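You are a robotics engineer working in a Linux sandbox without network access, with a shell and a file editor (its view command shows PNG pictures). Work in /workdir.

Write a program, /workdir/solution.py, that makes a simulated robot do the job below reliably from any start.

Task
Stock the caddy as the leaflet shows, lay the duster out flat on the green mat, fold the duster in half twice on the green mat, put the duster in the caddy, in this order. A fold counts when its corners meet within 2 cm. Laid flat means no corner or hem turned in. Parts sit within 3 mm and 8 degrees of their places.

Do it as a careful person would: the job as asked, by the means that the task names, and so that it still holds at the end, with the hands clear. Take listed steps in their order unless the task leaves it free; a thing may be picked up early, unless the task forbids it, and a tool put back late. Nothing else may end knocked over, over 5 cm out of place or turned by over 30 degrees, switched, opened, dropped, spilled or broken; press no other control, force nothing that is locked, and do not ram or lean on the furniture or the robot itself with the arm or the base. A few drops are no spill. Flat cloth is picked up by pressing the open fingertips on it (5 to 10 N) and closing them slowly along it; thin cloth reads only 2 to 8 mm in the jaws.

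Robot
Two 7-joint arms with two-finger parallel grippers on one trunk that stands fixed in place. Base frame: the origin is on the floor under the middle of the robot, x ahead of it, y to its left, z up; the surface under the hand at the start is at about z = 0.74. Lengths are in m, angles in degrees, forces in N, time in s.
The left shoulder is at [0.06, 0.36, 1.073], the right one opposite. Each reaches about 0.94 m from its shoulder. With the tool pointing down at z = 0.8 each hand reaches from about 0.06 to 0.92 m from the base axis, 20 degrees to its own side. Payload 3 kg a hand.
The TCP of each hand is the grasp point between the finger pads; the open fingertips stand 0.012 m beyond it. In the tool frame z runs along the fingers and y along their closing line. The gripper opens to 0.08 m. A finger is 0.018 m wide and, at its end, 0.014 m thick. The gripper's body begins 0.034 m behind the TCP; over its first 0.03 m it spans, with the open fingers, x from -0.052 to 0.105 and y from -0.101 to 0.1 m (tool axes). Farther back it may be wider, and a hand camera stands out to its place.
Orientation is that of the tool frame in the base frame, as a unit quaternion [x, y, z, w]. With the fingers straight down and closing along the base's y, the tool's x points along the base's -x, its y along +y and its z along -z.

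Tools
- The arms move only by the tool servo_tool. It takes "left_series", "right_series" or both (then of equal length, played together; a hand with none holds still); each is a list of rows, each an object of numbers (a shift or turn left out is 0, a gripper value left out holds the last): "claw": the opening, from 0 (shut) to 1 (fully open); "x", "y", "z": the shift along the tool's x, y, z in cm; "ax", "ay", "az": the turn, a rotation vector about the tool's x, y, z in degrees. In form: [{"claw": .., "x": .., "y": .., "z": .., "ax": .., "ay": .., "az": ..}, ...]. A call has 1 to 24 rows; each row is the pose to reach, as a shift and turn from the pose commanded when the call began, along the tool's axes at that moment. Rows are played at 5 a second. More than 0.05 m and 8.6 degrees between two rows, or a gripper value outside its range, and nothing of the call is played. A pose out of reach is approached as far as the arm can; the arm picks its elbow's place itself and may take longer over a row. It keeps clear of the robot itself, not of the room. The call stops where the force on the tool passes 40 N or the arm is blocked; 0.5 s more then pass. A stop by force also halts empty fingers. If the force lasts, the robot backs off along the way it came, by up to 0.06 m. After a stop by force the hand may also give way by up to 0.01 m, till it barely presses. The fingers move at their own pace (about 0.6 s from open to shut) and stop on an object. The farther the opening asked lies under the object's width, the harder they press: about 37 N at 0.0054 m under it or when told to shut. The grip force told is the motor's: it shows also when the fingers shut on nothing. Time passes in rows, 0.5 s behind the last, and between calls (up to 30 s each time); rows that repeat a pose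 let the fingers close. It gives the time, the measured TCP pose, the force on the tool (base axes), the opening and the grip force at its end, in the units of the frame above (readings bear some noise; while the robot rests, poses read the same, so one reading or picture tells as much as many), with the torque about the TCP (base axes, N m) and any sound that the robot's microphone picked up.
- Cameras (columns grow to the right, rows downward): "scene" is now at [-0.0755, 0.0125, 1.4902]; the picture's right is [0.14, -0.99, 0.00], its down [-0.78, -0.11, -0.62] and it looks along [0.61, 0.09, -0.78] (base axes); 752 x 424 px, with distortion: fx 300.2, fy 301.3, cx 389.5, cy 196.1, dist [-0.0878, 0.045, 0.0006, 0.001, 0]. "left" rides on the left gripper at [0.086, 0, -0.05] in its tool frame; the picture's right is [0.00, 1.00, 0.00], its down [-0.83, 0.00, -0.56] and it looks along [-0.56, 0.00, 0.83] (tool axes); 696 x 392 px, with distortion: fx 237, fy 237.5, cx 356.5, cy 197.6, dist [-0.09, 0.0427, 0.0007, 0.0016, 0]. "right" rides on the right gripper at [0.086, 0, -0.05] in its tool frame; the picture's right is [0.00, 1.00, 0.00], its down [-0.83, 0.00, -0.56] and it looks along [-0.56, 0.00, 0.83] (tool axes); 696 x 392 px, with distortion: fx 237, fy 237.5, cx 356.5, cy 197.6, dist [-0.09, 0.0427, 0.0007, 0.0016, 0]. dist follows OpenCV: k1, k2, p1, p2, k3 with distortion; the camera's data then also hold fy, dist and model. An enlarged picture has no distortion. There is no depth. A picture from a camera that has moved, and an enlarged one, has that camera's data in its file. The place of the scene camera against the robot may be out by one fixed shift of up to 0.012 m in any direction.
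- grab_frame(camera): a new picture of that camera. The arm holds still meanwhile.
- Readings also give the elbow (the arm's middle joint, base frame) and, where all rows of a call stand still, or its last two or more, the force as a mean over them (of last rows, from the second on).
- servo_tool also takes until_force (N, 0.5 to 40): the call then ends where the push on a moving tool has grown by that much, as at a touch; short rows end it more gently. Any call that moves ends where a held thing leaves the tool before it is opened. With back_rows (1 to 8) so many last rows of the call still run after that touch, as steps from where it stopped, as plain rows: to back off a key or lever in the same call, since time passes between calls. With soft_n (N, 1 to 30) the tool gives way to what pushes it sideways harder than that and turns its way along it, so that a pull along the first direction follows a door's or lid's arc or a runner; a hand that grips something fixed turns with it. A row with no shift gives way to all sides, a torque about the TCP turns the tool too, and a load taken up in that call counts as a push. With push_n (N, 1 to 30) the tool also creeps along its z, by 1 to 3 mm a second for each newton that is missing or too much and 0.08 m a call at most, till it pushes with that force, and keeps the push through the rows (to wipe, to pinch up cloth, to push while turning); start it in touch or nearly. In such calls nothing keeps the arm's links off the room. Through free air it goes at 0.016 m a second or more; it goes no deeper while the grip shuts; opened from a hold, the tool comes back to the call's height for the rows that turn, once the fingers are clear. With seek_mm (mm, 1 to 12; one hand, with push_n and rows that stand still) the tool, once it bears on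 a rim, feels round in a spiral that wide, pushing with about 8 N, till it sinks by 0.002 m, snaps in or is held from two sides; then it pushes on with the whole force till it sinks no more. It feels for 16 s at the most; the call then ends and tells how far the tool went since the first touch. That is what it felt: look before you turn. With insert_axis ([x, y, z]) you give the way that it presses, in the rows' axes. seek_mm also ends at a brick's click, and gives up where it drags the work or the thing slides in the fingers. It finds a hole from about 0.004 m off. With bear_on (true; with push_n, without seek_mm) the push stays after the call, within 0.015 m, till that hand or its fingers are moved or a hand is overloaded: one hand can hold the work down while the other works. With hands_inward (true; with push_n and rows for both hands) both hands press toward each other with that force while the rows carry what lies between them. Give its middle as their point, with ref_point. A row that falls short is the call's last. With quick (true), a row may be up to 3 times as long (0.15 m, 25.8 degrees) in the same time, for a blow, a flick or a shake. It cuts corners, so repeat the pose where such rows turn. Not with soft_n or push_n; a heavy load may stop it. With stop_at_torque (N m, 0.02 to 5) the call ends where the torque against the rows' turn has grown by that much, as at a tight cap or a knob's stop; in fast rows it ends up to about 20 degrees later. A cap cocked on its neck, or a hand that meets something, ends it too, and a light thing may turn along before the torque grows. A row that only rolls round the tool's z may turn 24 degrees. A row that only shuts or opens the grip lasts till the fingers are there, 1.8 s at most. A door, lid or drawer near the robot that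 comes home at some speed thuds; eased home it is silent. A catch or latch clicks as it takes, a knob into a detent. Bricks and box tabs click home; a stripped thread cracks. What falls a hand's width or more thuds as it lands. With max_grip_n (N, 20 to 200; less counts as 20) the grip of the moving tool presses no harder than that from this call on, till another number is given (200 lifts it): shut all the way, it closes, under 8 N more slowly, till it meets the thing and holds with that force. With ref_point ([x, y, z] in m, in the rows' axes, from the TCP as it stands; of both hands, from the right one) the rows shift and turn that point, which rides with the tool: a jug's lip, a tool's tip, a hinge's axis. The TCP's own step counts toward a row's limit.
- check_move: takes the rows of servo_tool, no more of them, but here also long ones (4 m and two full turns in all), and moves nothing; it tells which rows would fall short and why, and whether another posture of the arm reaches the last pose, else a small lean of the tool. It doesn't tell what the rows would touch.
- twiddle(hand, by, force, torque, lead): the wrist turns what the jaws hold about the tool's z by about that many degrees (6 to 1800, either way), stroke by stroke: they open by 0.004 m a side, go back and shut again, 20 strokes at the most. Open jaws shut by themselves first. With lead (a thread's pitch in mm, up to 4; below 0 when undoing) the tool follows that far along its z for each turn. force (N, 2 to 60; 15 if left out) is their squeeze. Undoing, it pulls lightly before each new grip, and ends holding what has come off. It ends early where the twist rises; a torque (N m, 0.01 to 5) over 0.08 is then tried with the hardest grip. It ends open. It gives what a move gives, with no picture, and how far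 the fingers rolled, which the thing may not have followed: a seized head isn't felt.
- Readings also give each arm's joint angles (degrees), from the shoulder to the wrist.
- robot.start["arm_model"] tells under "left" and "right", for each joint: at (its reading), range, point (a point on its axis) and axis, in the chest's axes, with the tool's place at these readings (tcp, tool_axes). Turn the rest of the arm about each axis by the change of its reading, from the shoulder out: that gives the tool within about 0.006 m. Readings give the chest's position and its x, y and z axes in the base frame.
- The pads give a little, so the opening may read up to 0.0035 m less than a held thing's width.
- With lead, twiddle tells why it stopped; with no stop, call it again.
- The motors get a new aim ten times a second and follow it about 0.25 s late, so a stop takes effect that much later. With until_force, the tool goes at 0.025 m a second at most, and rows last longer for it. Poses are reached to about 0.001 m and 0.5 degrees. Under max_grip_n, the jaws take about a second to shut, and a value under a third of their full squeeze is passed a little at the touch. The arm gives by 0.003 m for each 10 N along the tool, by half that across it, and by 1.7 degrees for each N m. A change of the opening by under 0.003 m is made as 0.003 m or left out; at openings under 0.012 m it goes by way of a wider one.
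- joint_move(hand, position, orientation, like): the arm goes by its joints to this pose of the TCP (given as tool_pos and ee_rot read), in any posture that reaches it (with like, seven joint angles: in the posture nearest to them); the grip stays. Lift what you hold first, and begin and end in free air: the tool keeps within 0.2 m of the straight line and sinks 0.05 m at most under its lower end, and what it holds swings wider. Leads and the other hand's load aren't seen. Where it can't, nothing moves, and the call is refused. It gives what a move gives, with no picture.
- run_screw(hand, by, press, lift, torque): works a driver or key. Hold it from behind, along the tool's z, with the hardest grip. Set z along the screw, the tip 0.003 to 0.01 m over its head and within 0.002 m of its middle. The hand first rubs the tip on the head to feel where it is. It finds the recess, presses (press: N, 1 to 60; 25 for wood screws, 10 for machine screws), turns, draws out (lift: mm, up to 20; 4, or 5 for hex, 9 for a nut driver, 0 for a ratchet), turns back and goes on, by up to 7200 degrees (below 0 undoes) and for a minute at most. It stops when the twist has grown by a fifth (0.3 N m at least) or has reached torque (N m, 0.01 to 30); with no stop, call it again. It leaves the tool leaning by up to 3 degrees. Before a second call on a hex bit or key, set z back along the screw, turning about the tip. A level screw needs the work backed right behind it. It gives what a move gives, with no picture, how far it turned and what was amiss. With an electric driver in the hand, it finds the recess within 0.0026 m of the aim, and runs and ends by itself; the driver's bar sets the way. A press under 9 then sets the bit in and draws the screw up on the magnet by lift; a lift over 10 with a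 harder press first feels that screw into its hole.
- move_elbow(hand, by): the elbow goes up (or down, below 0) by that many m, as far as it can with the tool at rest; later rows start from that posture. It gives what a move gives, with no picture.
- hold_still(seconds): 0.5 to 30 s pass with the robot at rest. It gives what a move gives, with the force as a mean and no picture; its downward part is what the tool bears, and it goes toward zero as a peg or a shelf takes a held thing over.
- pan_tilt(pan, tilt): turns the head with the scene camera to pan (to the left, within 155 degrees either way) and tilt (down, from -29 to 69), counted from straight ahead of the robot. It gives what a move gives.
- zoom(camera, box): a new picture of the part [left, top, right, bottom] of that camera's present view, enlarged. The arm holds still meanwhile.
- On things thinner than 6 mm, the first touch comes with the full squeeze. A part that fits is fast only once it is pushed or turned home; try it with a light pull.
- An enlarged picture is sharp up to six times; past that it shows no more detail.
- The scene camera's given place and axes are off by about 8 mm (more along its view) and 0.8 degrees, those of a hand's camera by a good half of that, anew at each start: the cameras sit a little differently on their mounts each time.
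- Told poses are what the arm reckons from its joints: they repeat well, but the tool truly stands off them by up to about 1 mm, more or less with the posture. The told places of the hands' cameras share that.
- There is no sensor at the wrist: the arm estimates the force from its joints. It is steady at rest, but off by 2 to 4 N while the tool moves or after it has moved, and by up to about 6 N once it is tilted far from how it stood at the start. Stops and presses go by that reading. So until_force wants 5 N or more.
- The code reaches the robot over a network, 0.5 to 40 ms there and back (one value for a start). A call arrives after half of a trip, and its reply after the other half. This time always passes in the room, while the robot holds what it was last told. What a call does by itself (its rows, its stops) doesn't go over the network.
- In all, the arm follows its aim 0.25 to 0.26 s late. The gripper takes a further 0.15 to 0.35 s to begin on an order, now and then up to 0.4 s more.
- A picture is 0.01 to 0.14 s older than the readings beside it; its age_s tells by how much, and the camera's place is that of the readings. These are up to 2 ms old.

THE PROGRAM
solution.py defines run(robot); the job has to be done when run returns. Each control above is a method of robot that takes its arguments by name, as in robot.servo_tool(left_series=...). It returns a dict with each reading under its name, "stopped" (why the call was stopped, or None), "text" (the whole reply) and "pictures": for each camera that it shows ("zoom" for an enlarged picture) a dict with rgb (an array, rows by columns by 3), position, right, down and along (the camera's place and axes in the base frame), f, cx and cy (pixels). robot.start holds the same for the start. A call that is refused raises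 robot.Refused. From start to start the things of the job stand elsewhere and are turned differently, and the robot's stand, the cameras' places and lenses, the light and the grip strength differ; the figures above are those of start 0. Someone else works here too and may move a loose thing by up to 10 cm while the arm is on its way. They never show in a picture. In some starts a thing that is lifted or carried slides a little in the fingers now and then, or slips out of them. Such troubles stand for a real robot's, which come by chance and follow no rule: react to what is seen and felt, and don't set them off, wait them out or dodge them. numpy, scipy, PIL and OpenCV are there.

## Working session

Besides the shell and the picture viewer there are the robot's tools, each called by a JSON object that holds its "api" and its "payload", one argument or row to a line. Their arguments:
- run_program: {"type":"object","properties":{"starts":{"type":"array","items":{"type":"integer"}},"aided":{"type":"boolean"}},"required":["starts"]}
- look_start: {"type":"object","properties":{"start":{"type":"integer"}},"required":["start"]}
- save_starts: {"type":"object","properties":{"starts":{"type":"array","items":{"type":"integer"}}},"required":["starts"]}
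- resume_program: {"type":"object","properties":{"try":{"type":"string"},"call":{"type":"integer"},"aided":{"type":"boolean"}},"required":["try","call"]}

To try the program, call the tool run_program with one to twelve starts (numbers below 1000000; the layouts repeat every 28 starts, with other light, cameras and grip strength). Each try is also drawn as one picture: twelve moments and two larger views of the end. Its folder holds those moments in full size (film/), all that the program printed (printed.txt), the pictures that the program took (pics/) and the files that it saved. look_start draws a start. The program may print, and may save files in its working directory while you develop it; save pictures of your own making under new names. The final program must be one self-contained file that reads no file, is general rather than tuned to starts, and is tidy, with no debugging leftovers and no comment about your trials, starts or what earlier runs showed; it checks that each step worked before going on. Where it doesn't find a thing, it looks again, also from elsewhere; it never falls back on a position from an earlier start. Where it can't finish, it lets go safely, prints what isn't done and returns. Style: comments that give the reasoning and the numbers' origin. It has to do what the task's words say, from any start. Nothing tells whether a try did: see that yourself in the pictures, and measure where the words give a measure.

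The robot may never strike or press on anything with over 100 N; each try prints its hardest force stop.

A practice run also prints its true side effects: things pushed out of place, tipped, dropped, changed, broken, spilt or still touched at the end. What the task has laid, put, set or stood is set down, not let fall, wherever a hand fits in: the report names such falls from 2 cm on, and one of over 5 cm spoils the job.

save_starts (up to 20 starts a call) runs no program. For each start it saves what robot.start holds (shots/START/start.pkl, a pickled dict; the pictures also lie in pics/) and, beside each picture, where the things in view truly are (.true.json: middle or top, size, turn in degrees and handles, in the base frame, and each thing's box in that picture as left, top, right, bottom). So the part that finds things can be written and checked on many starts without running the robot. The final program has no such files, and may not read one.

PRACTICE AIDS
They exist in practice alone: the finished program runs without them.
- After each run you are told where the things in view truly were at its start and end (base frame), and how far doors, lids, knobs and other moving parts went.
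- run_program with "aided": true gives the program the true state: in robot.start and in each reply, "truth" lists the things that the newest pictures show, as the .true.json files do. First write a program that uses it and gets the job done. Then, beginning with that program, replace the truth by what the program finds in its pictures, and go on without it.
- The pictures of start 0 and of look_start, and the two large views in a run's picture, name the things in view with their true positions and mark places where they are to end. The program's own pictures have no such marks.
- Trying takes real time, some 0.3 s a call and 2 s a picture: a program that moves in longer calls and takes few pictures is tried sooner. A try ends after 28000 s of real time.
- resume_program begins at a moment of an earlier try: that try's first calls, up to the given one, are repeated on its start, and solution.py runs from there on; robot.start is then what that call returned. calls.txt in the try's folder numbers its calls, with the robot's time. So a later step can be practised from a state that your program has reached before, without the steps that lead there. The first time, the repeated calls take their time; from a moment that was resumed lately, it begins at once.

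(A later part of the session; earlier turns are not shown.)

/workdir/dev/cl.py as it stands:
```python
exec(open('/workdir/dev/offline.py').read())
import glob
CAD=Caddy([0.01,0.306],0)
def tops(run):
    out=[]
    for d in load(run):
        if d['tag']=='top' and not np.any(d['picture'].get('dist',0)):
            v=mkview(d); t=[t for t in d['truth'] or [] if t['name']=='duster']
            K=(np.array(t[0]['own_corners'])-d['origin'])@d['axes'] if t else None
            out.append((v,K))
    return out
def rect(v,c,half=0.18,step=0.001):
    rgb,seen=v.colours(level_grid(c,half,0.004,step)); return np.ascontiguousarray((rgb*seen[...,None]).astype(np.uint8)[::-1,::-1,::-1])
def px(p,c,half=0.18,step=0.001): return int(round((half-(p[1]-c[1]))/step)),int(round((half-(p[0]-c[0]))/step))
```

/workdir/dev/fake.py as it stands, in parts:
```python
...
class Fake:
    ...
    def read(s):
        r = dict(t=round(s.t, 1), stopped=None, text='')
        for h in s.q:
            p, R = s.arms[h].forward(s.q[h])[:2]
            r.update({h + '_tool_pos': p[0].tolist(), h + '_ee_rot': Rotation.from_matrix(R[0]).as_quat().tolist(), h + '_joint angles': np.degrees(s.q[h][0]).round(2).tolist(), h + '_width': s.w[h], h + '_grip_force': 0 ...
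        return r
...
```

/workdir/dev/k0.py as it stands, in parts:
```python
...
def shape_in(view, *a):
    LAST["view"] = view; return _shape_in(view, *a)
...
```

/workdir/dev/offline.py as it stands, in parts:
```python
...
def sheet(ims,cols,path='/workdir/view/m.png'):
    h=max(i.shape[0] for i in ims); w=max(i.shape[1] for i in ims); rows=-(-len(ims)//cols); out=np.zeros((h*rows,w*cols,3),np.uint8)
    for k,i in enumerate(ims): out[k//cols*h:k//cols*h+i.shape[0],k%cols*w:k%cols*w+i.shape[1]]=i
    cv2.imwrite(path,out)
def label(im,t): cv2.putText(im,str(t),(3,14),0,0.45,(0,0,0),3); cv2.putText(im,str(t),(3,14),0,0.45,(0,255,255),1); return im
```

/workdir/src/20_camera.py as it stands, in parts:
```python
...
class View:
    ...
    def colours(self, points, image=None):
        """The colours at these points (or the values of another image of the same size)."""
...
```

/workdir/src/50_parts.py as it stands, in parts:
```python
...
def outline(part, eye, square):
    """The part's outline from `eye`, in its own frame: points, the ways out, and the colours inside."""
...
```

View /workdir/view/m.png

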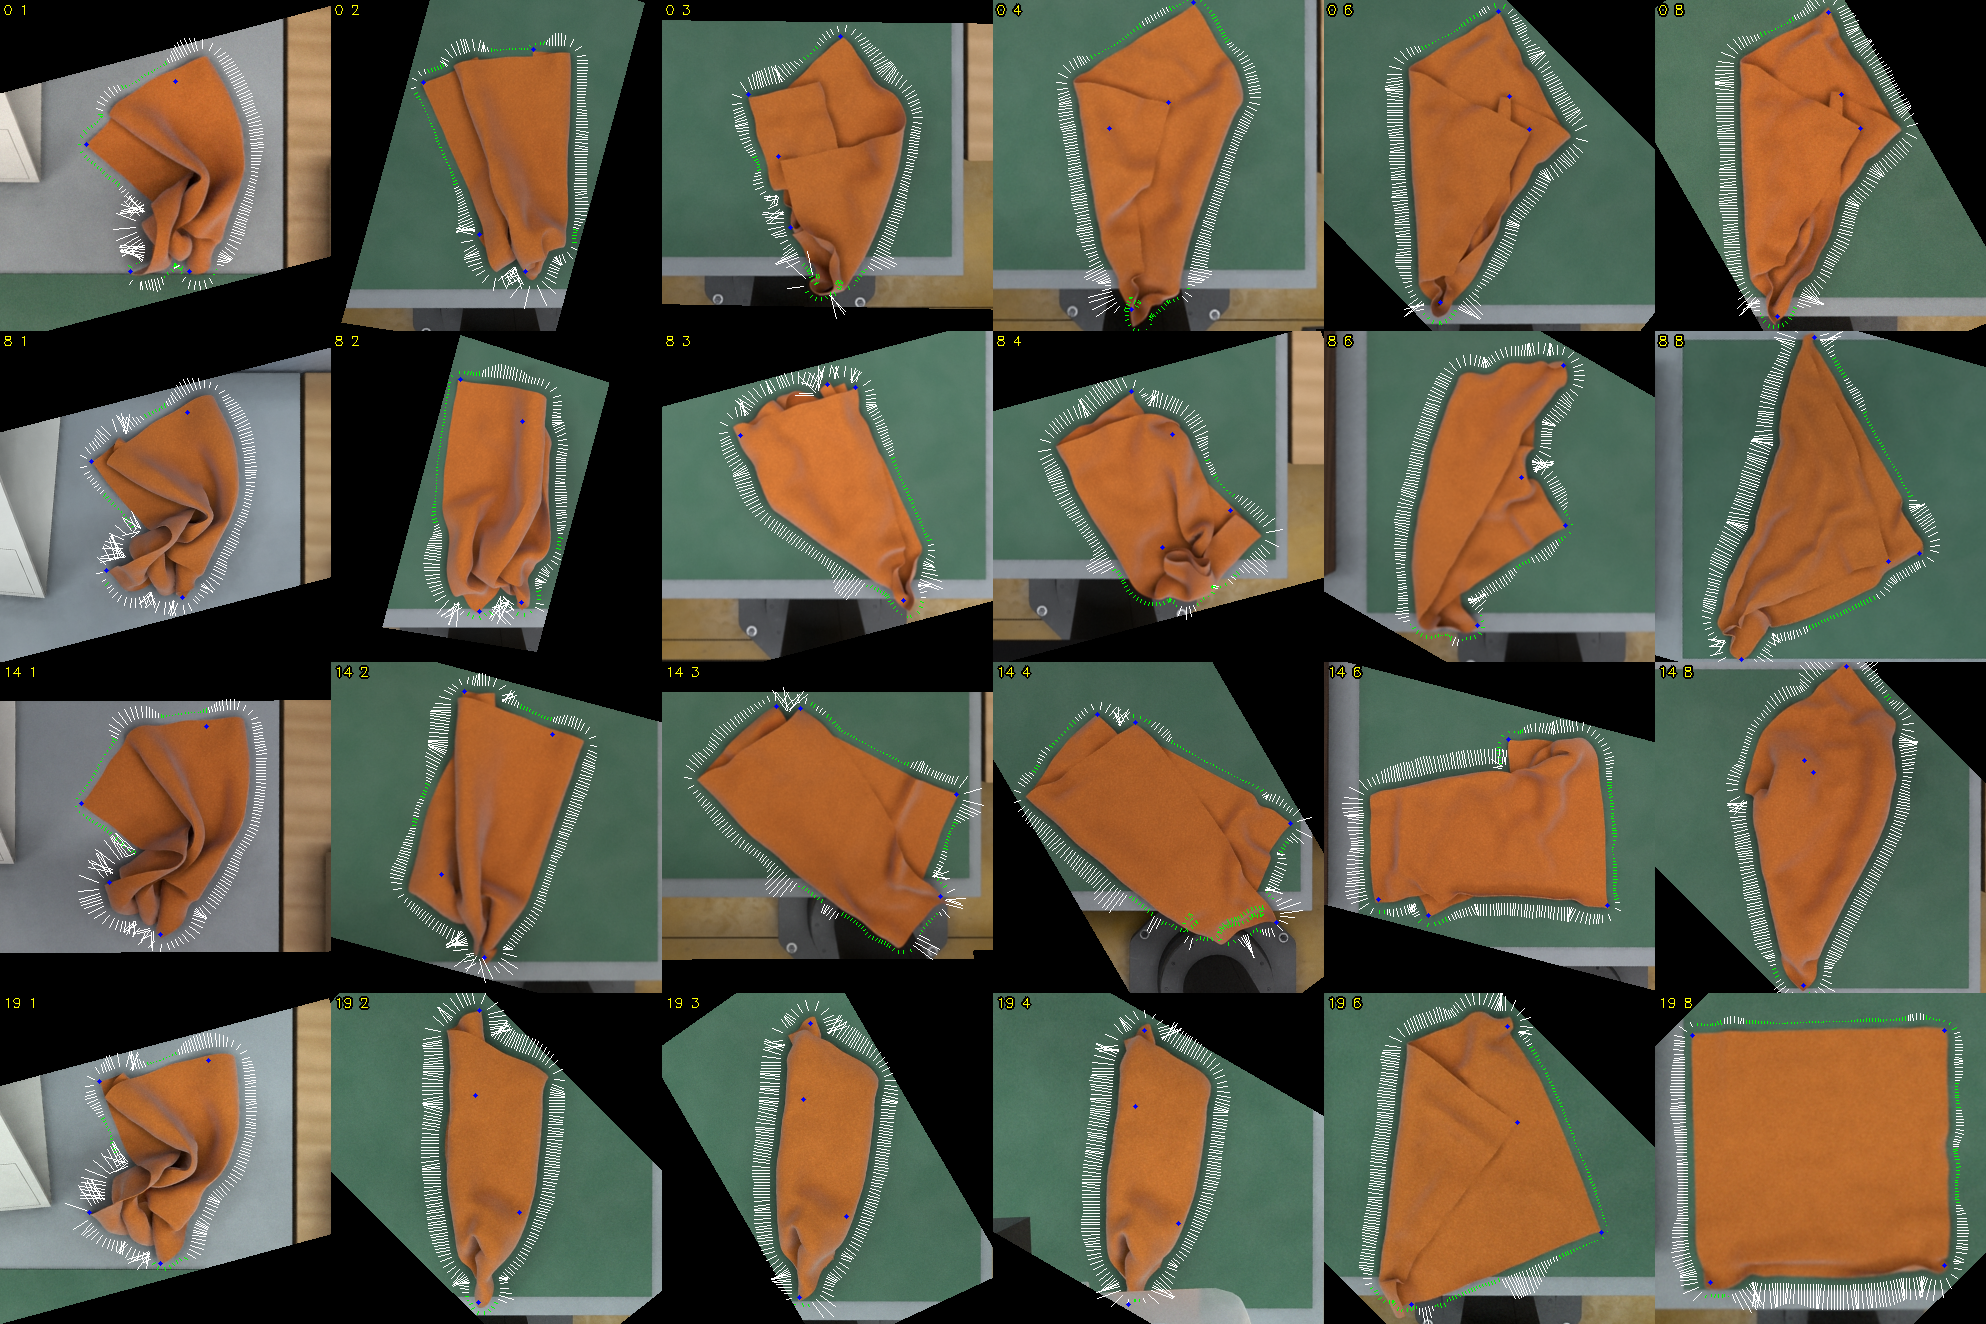

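```bash
cd /workdir && for n in 1 4 7; do echo == $n; tail -n 8 runs/027_start$n/log.txt | cut -c1-330; tail -n 4 runs/027_start$n/calls.txt | cut -c1-250; done; grep -h -e "stopped" -e MOVED -e "take False" runs/027_start{8,2,14,19}/log.txt | cut -c1-200
```

```text
== 1
left_tool_pos: [0.5736, 0.0716, 0.8605]
left_ee_rot: [0.754, 0.657, 0.0, 0.001]
left_ft_force: [-1.1, 1.3, -1.4]
left_moment: [-0.15, -0.4, 0.03]
left_width: 0.0297
left_grip_force: 0.1
left_
real 568
130 310.9 s servo_tool
131 312.5 s servo_tool
132 314.0 s servo_tool
133 315.3 s servo_tool
== 4
left_tool_pos: [0.3768, -0.3118, 0.8755]
left_ee_rot: [0.21, 0.978, -0.003, 0.003]
left_ft_force: [-0.9, -0.6, -0.8]
left_moment: [0.07, -0.17, 0.08]
left_width: 0.0295
left_grip_force: 0.2
l
real 327
88 205.5 s servo_tool
89 207.0 s servo_tool
90 208.6 s servo_tool
91 210.1 s servo_tool
== 7
        let go [('right', 2.6, [-135.0, 40.0, 19.0])]
 197.8 call 85 LOOK area 0.274 mid [-95.  22.] sides [ 49. 207.  90. 239.] short [51. 13. 33. 21.] real 346
        truth open 0.28 top 0.043 [[-202, 80, 11], [-135, 18, 19], [11, -1, 7], [-9, 12, 3]] gaps [91, 228, 147, 205, 127, 24]
        plan 1 span 0.000 strip cost 0.0 (150, array([-0.01,  0.  ])) cpu 0.7
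 214.5 call 92 take True [('right', [4.0, -22.0], 'tip', 5.2)]
        let go [('right', 2.9, [-140.0, 76.0, 19.0])]
UNFINISHED the duster can't be found
real 465
116 254.2 s servo_tool
117 254.3 s grab_frame
118 255.7 s servo_tool
119 255.8 s grab_frame
   call 125 servo_tool stopped: stopped in row 6 (left hand): the force on the tool passed its limit at 40  
 280.2 call 129 take False [('left', [-160.0, 102.0], 'tip', 30.0), ('right', [72.0, -18.0], 'tip', 30.0)]
 304.6 call 118 take False [('right', [131.0, -30.0], 'slide', 30.4), ('left', [-37.0, 62.0], 'slide', 30.0)]
   call 134 servo_tool stopped: stopped in row 4 (left hand): the held thing left the tool; the commanded p 
   call 146 servo_tool stopped: None t: 384.3
   call 147 servo_tool stopped: None t: 386.8
   call 148 servo_tool stopped: None t: 388.8
   call 149 servo_tool stopped: None t: 390.8
   call 150 servo_tool stopped: None t: 392.9
   call 151 servo_tool stopped: None t: 394.9
   call 152 servo_tool stopped: None t: 395.6
 395.6 call 152 take False [('right', [136.0, -42.0], 'tip', 50.4)]
 183.8 call 81 take False [('right', [-88.0, -133.0], 'slide', 29.8), ('left', [-14.0, 13.0], 'slide', 30.1)]
 278.6 call 122 take False [('right', [8.0, 12.0], 'slide', 29.8), ('left', [-29.0, 154.0], 'slide', 30.2)]
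   call 60 servo_tool stopped: stopped in row 5 (right hand): the force on the tool passed its limit at 40 
 148.7 call 64 take False [('left', [108.0, 3.0], 'tip', 30.0), ('right', [-151.0, 2.0], 'tip', 29.8)]
   call 76 servo_tool stopped: stopped in row 7 (left hand): the force on the tool passed its limit at 40  
 178.6 call 80 take False [('left', [-139.0, 11.0], 'tip', 30.0), ('right', [105.0, -2.0], 'tip', 30.0)]
   call 81 servo_tool stopped: None t: 180.2
   call 135 servo_tool stopped: stopped in row 2 (right hand): the force on the tool passed its limit at 40 
 322.6 call 138 take False [('right', [-105.0, -83.0], 'slide', 30.0), ('left', [73.0, 0.0], 'slide', 30.0)]
```

```bash
cd /workdir && grep -h -A22 "stopped: None" runs/027_start1/log.txt | grep -v "^left_\|^right_\|^$" | tail -5 | cut -c1-300;  grep -B8 -A3 "take False" runs/027_start19/log.txt | grep -v "^left_\|^right_"| cut -c1-250 | tail -40; grep -B4 "take False" runs/027_start14/log.txt | cut -c1-200;  grep -B4 "take False" runs/027_start8/log.txt | cut -c1-200; ls runs/027_start1; head -c 1500 runs/027_start1/calls.txt | tail -5
```

```text
   call 133 servo_tool stopped: None t: 315.3
real 568
        plan 1 span 0.000 strip cost 0.0 (180, array([0.01, 0.  ])) cpu 1.6
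  79.8 call 38 take True [('left', [184.0, -53.0], 'tip', 2.6)]
        let go [('left', 2.6, [-140.0, 1.0, 18.0])]
 107.0 call 48 LOOK area 0.308 mid [-12.  -7.] sides [236. 109. 277.  10.] short [56. 66. 21. 35.] real 129
        truth open 0.3 top 0.055 [[-75, -37, 3], [-165, 5, 16], [42, 7, 3], [127, 4, 8]] gaps [99, 124, 207, 206, 292, 85]
        plan 2 span 0.258 triangle cost 0.0 (285, array([-0.01,  0.  ])) cpu 3.6
   call 60 servo_tool stopped: stopped in row 5 (right hand): the force on the tool passed its limit at 40 
        let go [('left', 3.1, [108.0, 3.0, 16.0]), ('right', 1.7, [-150.0, 2.0, 14.0])]
 148.7 call 64 take False [('left', [108.0, 3.0], 'tip', 30.0), ('right', [-151.0, 2.0], 'tip', 29.8)]
 156.9 call 68 LOOK area 0.296 mid [ -9. -11.] sides [234.  87. 280.   9.] short [50. 50. 15. 35.] real 192
        truth open 0.28 top 0.051 [[-75, -36, 3], [-156, 12, 9], [42, 7, 3], [118, 1, 4]] gaps [93, 124, 198, 196, 274, 76]
        plan 2 span 0.243 triangle cost 0.2 (75, array([-0.01,  0.  ])) cpu 2.1
   call 76 servo_tool stopped: stopped in row 7 (left hand): the force on the tool passed its limit at 40  
        let go [('left', 1.9, [-138.0, 11.0, 15.0]), ('right', 49.9, [105.0, -2.0, 18.0])]
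 178.6 call 80 take False [('left', [-139.0, 11.0], 'tip', 30.0), ('right', [105.0, -2.0], 'tip', 30.0)]
   call 81 servo_tool stopped: None t: 180.2
--
        plan 1 span 0.000 strip cost 0.0 (150, array([-0.01,  0.  ])) cpu 0.7
 262.3 call 113 take True [('left', [38.0, 44.0], 'tip', 1.9)]
        let go [('left', 1.9, [-139.0, 74.0, 18.0])]
 293.9 call 125 LOOK area 0.673 mid [-49.  17.] sides [231. 105. 261. 211.] short [  4.  20. 118.  15.] real 407
        truth open 0.64 top 0.030 [[-115, -108, 3], [-188, 82, 29], [-5, -25, 3], [91, -14, 3]] gaps [205, 138, 213, 226, 295, 96]
        plan 2 span 0.196 square cost 4.8 (6, array([ 0.   , -0.018])) cpu 4.9
   call 135 servo_tool stopped: stopped in row 2 (right hand): the force on the tool passed its limit at 40 
        let go [('right', 0.0, [-105.0, -82.0, 16.0]), ('left', 26.9, [79.0, -12.0, 17.0])]
 322.6 call 138 take False [('right', [-105.0, -83.0], 'slide', 30.0), ('left', [73.0, 0.0], 'slide', 30.0)]
 333.1 call 143 LOOK area 0.664 mid [-48.  18.] sides [236. 105. 261. 198.] short [ 11.  16. 111.  15.] real 454
        truth open 0.63 top 0.029 [[-122, -97, 3], [-189, 83, 29], [-8, -25, 3], [91, -14, 3]] gaps [193, 135, 211, 228, 297, 99]
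        plan 2 span 0.200 square cost 0.5 (180, array([-0.018,  0.027])) cpu 3.9
 135.5 call 64 LOOK area 0.519 mid [-99. -37.] sides [162. 204. 105. 262.] short [ 6. 49. 44. 17.] real 207
        truth open 0.51 top 0.030 [[9, -1, 3], [11, 23, 3], [-76, -158, 7], [-179, -142, 22]] gaps [24, 178, 200, 235, 252, 105]
        plan 2 span 0.164 square cost 0.2 (180, array([0.018, 0.009])) cpu 3.7
        let go [('right', 7.7, [-87.0, -133.0, 17.0]), ('left', 0.0, [-14.0, 13.0, 17.0])]
 183.8 call 81 take False [('right', [-88.0, -133.0], 'slide', 29.8), ('left', [-14.0, 13.0], 'slide', 30.1)]
--
 244.7 call 108 LOOK area 0.500 mid [-42.  37.] sides [165. 235.  92. 233.] short [ 6. 12. 44. 32.] real 400
        truth open 0.48 top 0.038 [[-129, 99, 7], [-101, 152, 13], [-113, -75, 10], [43, 19, 14]] gaps [60, 174, 227, 190, 196, 182]
        plan 2 span 0.147 square cost 1.8 (6, array([ 0.009, -0.018])) cpu 3.2
        let go [('right', 4.8, [9.0, 12.0, 16.0]), ('left', 0.2, [-30.0, 154.0, 16.0])]
 278.6 call 122 take False [('right', [8.0, 12.0], 'slide', 29.8), ('left', [-29.0, 154.0], 'slide', 30.2)]
        truth open 0.4 top 0.024 [[-173, 58, 1], [-73, -30, 3], [87, -28, 15], [-25, 14, 8]] gaps [133, 273, 160, 154, 65, 119]
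        plan 2 span 0.261 triangle cost 0.2 (75, array([-0.01,  0.  ])) cpu 3.9
   call 125 servo_tool stopped: stopped in row 6 (left hand): the force on the tool passed its limit at 40  
        let go [('left', 3.0, [-159.0, 101.0, 16.0]), ('right', 50.2, [71.0, -19.0, 17.0])]
 280.2 call 129 take False [('left', [-160.0, 102.0], 'tip', 30.0), ('right', [72.0, -18.0], 'tip', 30.0)]
calls.txt
film
film.png
log.txt
pics
printed.txt
setup.pkl
solution.py
t01.jpg
t02.jpg
t03.jpg
t04.jpg
t05.jpg
t06.jpg
views.pkl
68 151.6 s servo_tool
69 152.5 s servo_tool
70 157.8 s servo_tool
71 158.7 s servo_tool
72 164.1 s
```

```bash
cd /workdir && cat > dev/t27.py <<'EOF'
exec(open('/workdir/dev/cl.py').read())
def resample(O):
    O=ndimage.gaussian_filter1d(O,1.0,axis=0,mode='wrap'); O=np.r_[O,O[:1]]; s=np.r_[0,np.cumsum(np.linalg.norm(np.diff(O,axis=0),axis=1))]
    return np.stack([np.interp(np.arange(0,s[-1],.001),s,O[:,i]) for i in (0,1)],1)
def bends(O,r):
    a,b=O-np.roll(O,r,0),np.roll(O,-r,0)-O
    return np.degrees(np.arctan2(a[:,0]*b[:,1]-a[:,1]*b[:,0],(a*b).sum(1)))
def cues(v,O):
    t=np.roll(O,-4,0)-np.roll(O,4,0); t/=np.linalg.norm(t,axis=1,keepdims=True); N=np.c_[t[:,1],-t[:,0]]
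    def P(d): return np.c_[O+d*N,np.full(len(O),.003)]
    def sh(ds): return np.mean([v.colours(P(d),v.shades)[0] for d in ds],0)
    near,far=sh((.003,.004,.005)),sh((.014,.016,.018))
    shadow=(far-near)[:,1]; bad=np.abs((far-near)[:,1]-(far-near)[:,0])>0.1; shadow[bad]=np.nan
    rim,deep=sh((-.002,-.003)),sh((-.008,-.010,-.012))
    sheen=(rim-deep)[:,2]-(rim-deep)[:,0]; dark=(deep-rim)[:,0]
    return N,shadow,sheen,dark
if __name__=='__main__':
  ims=[]
  for n in sys.argv[1:]:
   for k,(v,K) in enumerate(tops('027_start'+n)):
    if k in (4,6): continue
    s=shape_in(v,CAD,[0.1,0],[0.36,0.3],0.001); c=(s.outline.min(0)+s.outline.max(0))/2; im=rect(v,c,0.165)
    O=resample(s.outline); N,shadow,sheen,dark=cues(v,O); sheen=ndimage.gaussian_filter1d(sheen,3,mode='wrap')
    for o,nn,a in list(zip(O,N,sheen))[::3]:
        cv2.line(im,px(o+nn*.008,c,.165),px(o+nn*(.008+np.clip(a,-.05,.4)*.06),c,.165),(255,255,255) if a>.1 else (0,255,0),1)
    for j,p in enumerate(K): cv2.circle(im,px(p,c,.165),2,(255,0,0),-1)
    ims.append(label(im,'%s %d'%(n,k+1)))
  sheet(ims,6)
EOF
python3 dev/t27.py 0 8 14 19
```

```text
(no output)
```

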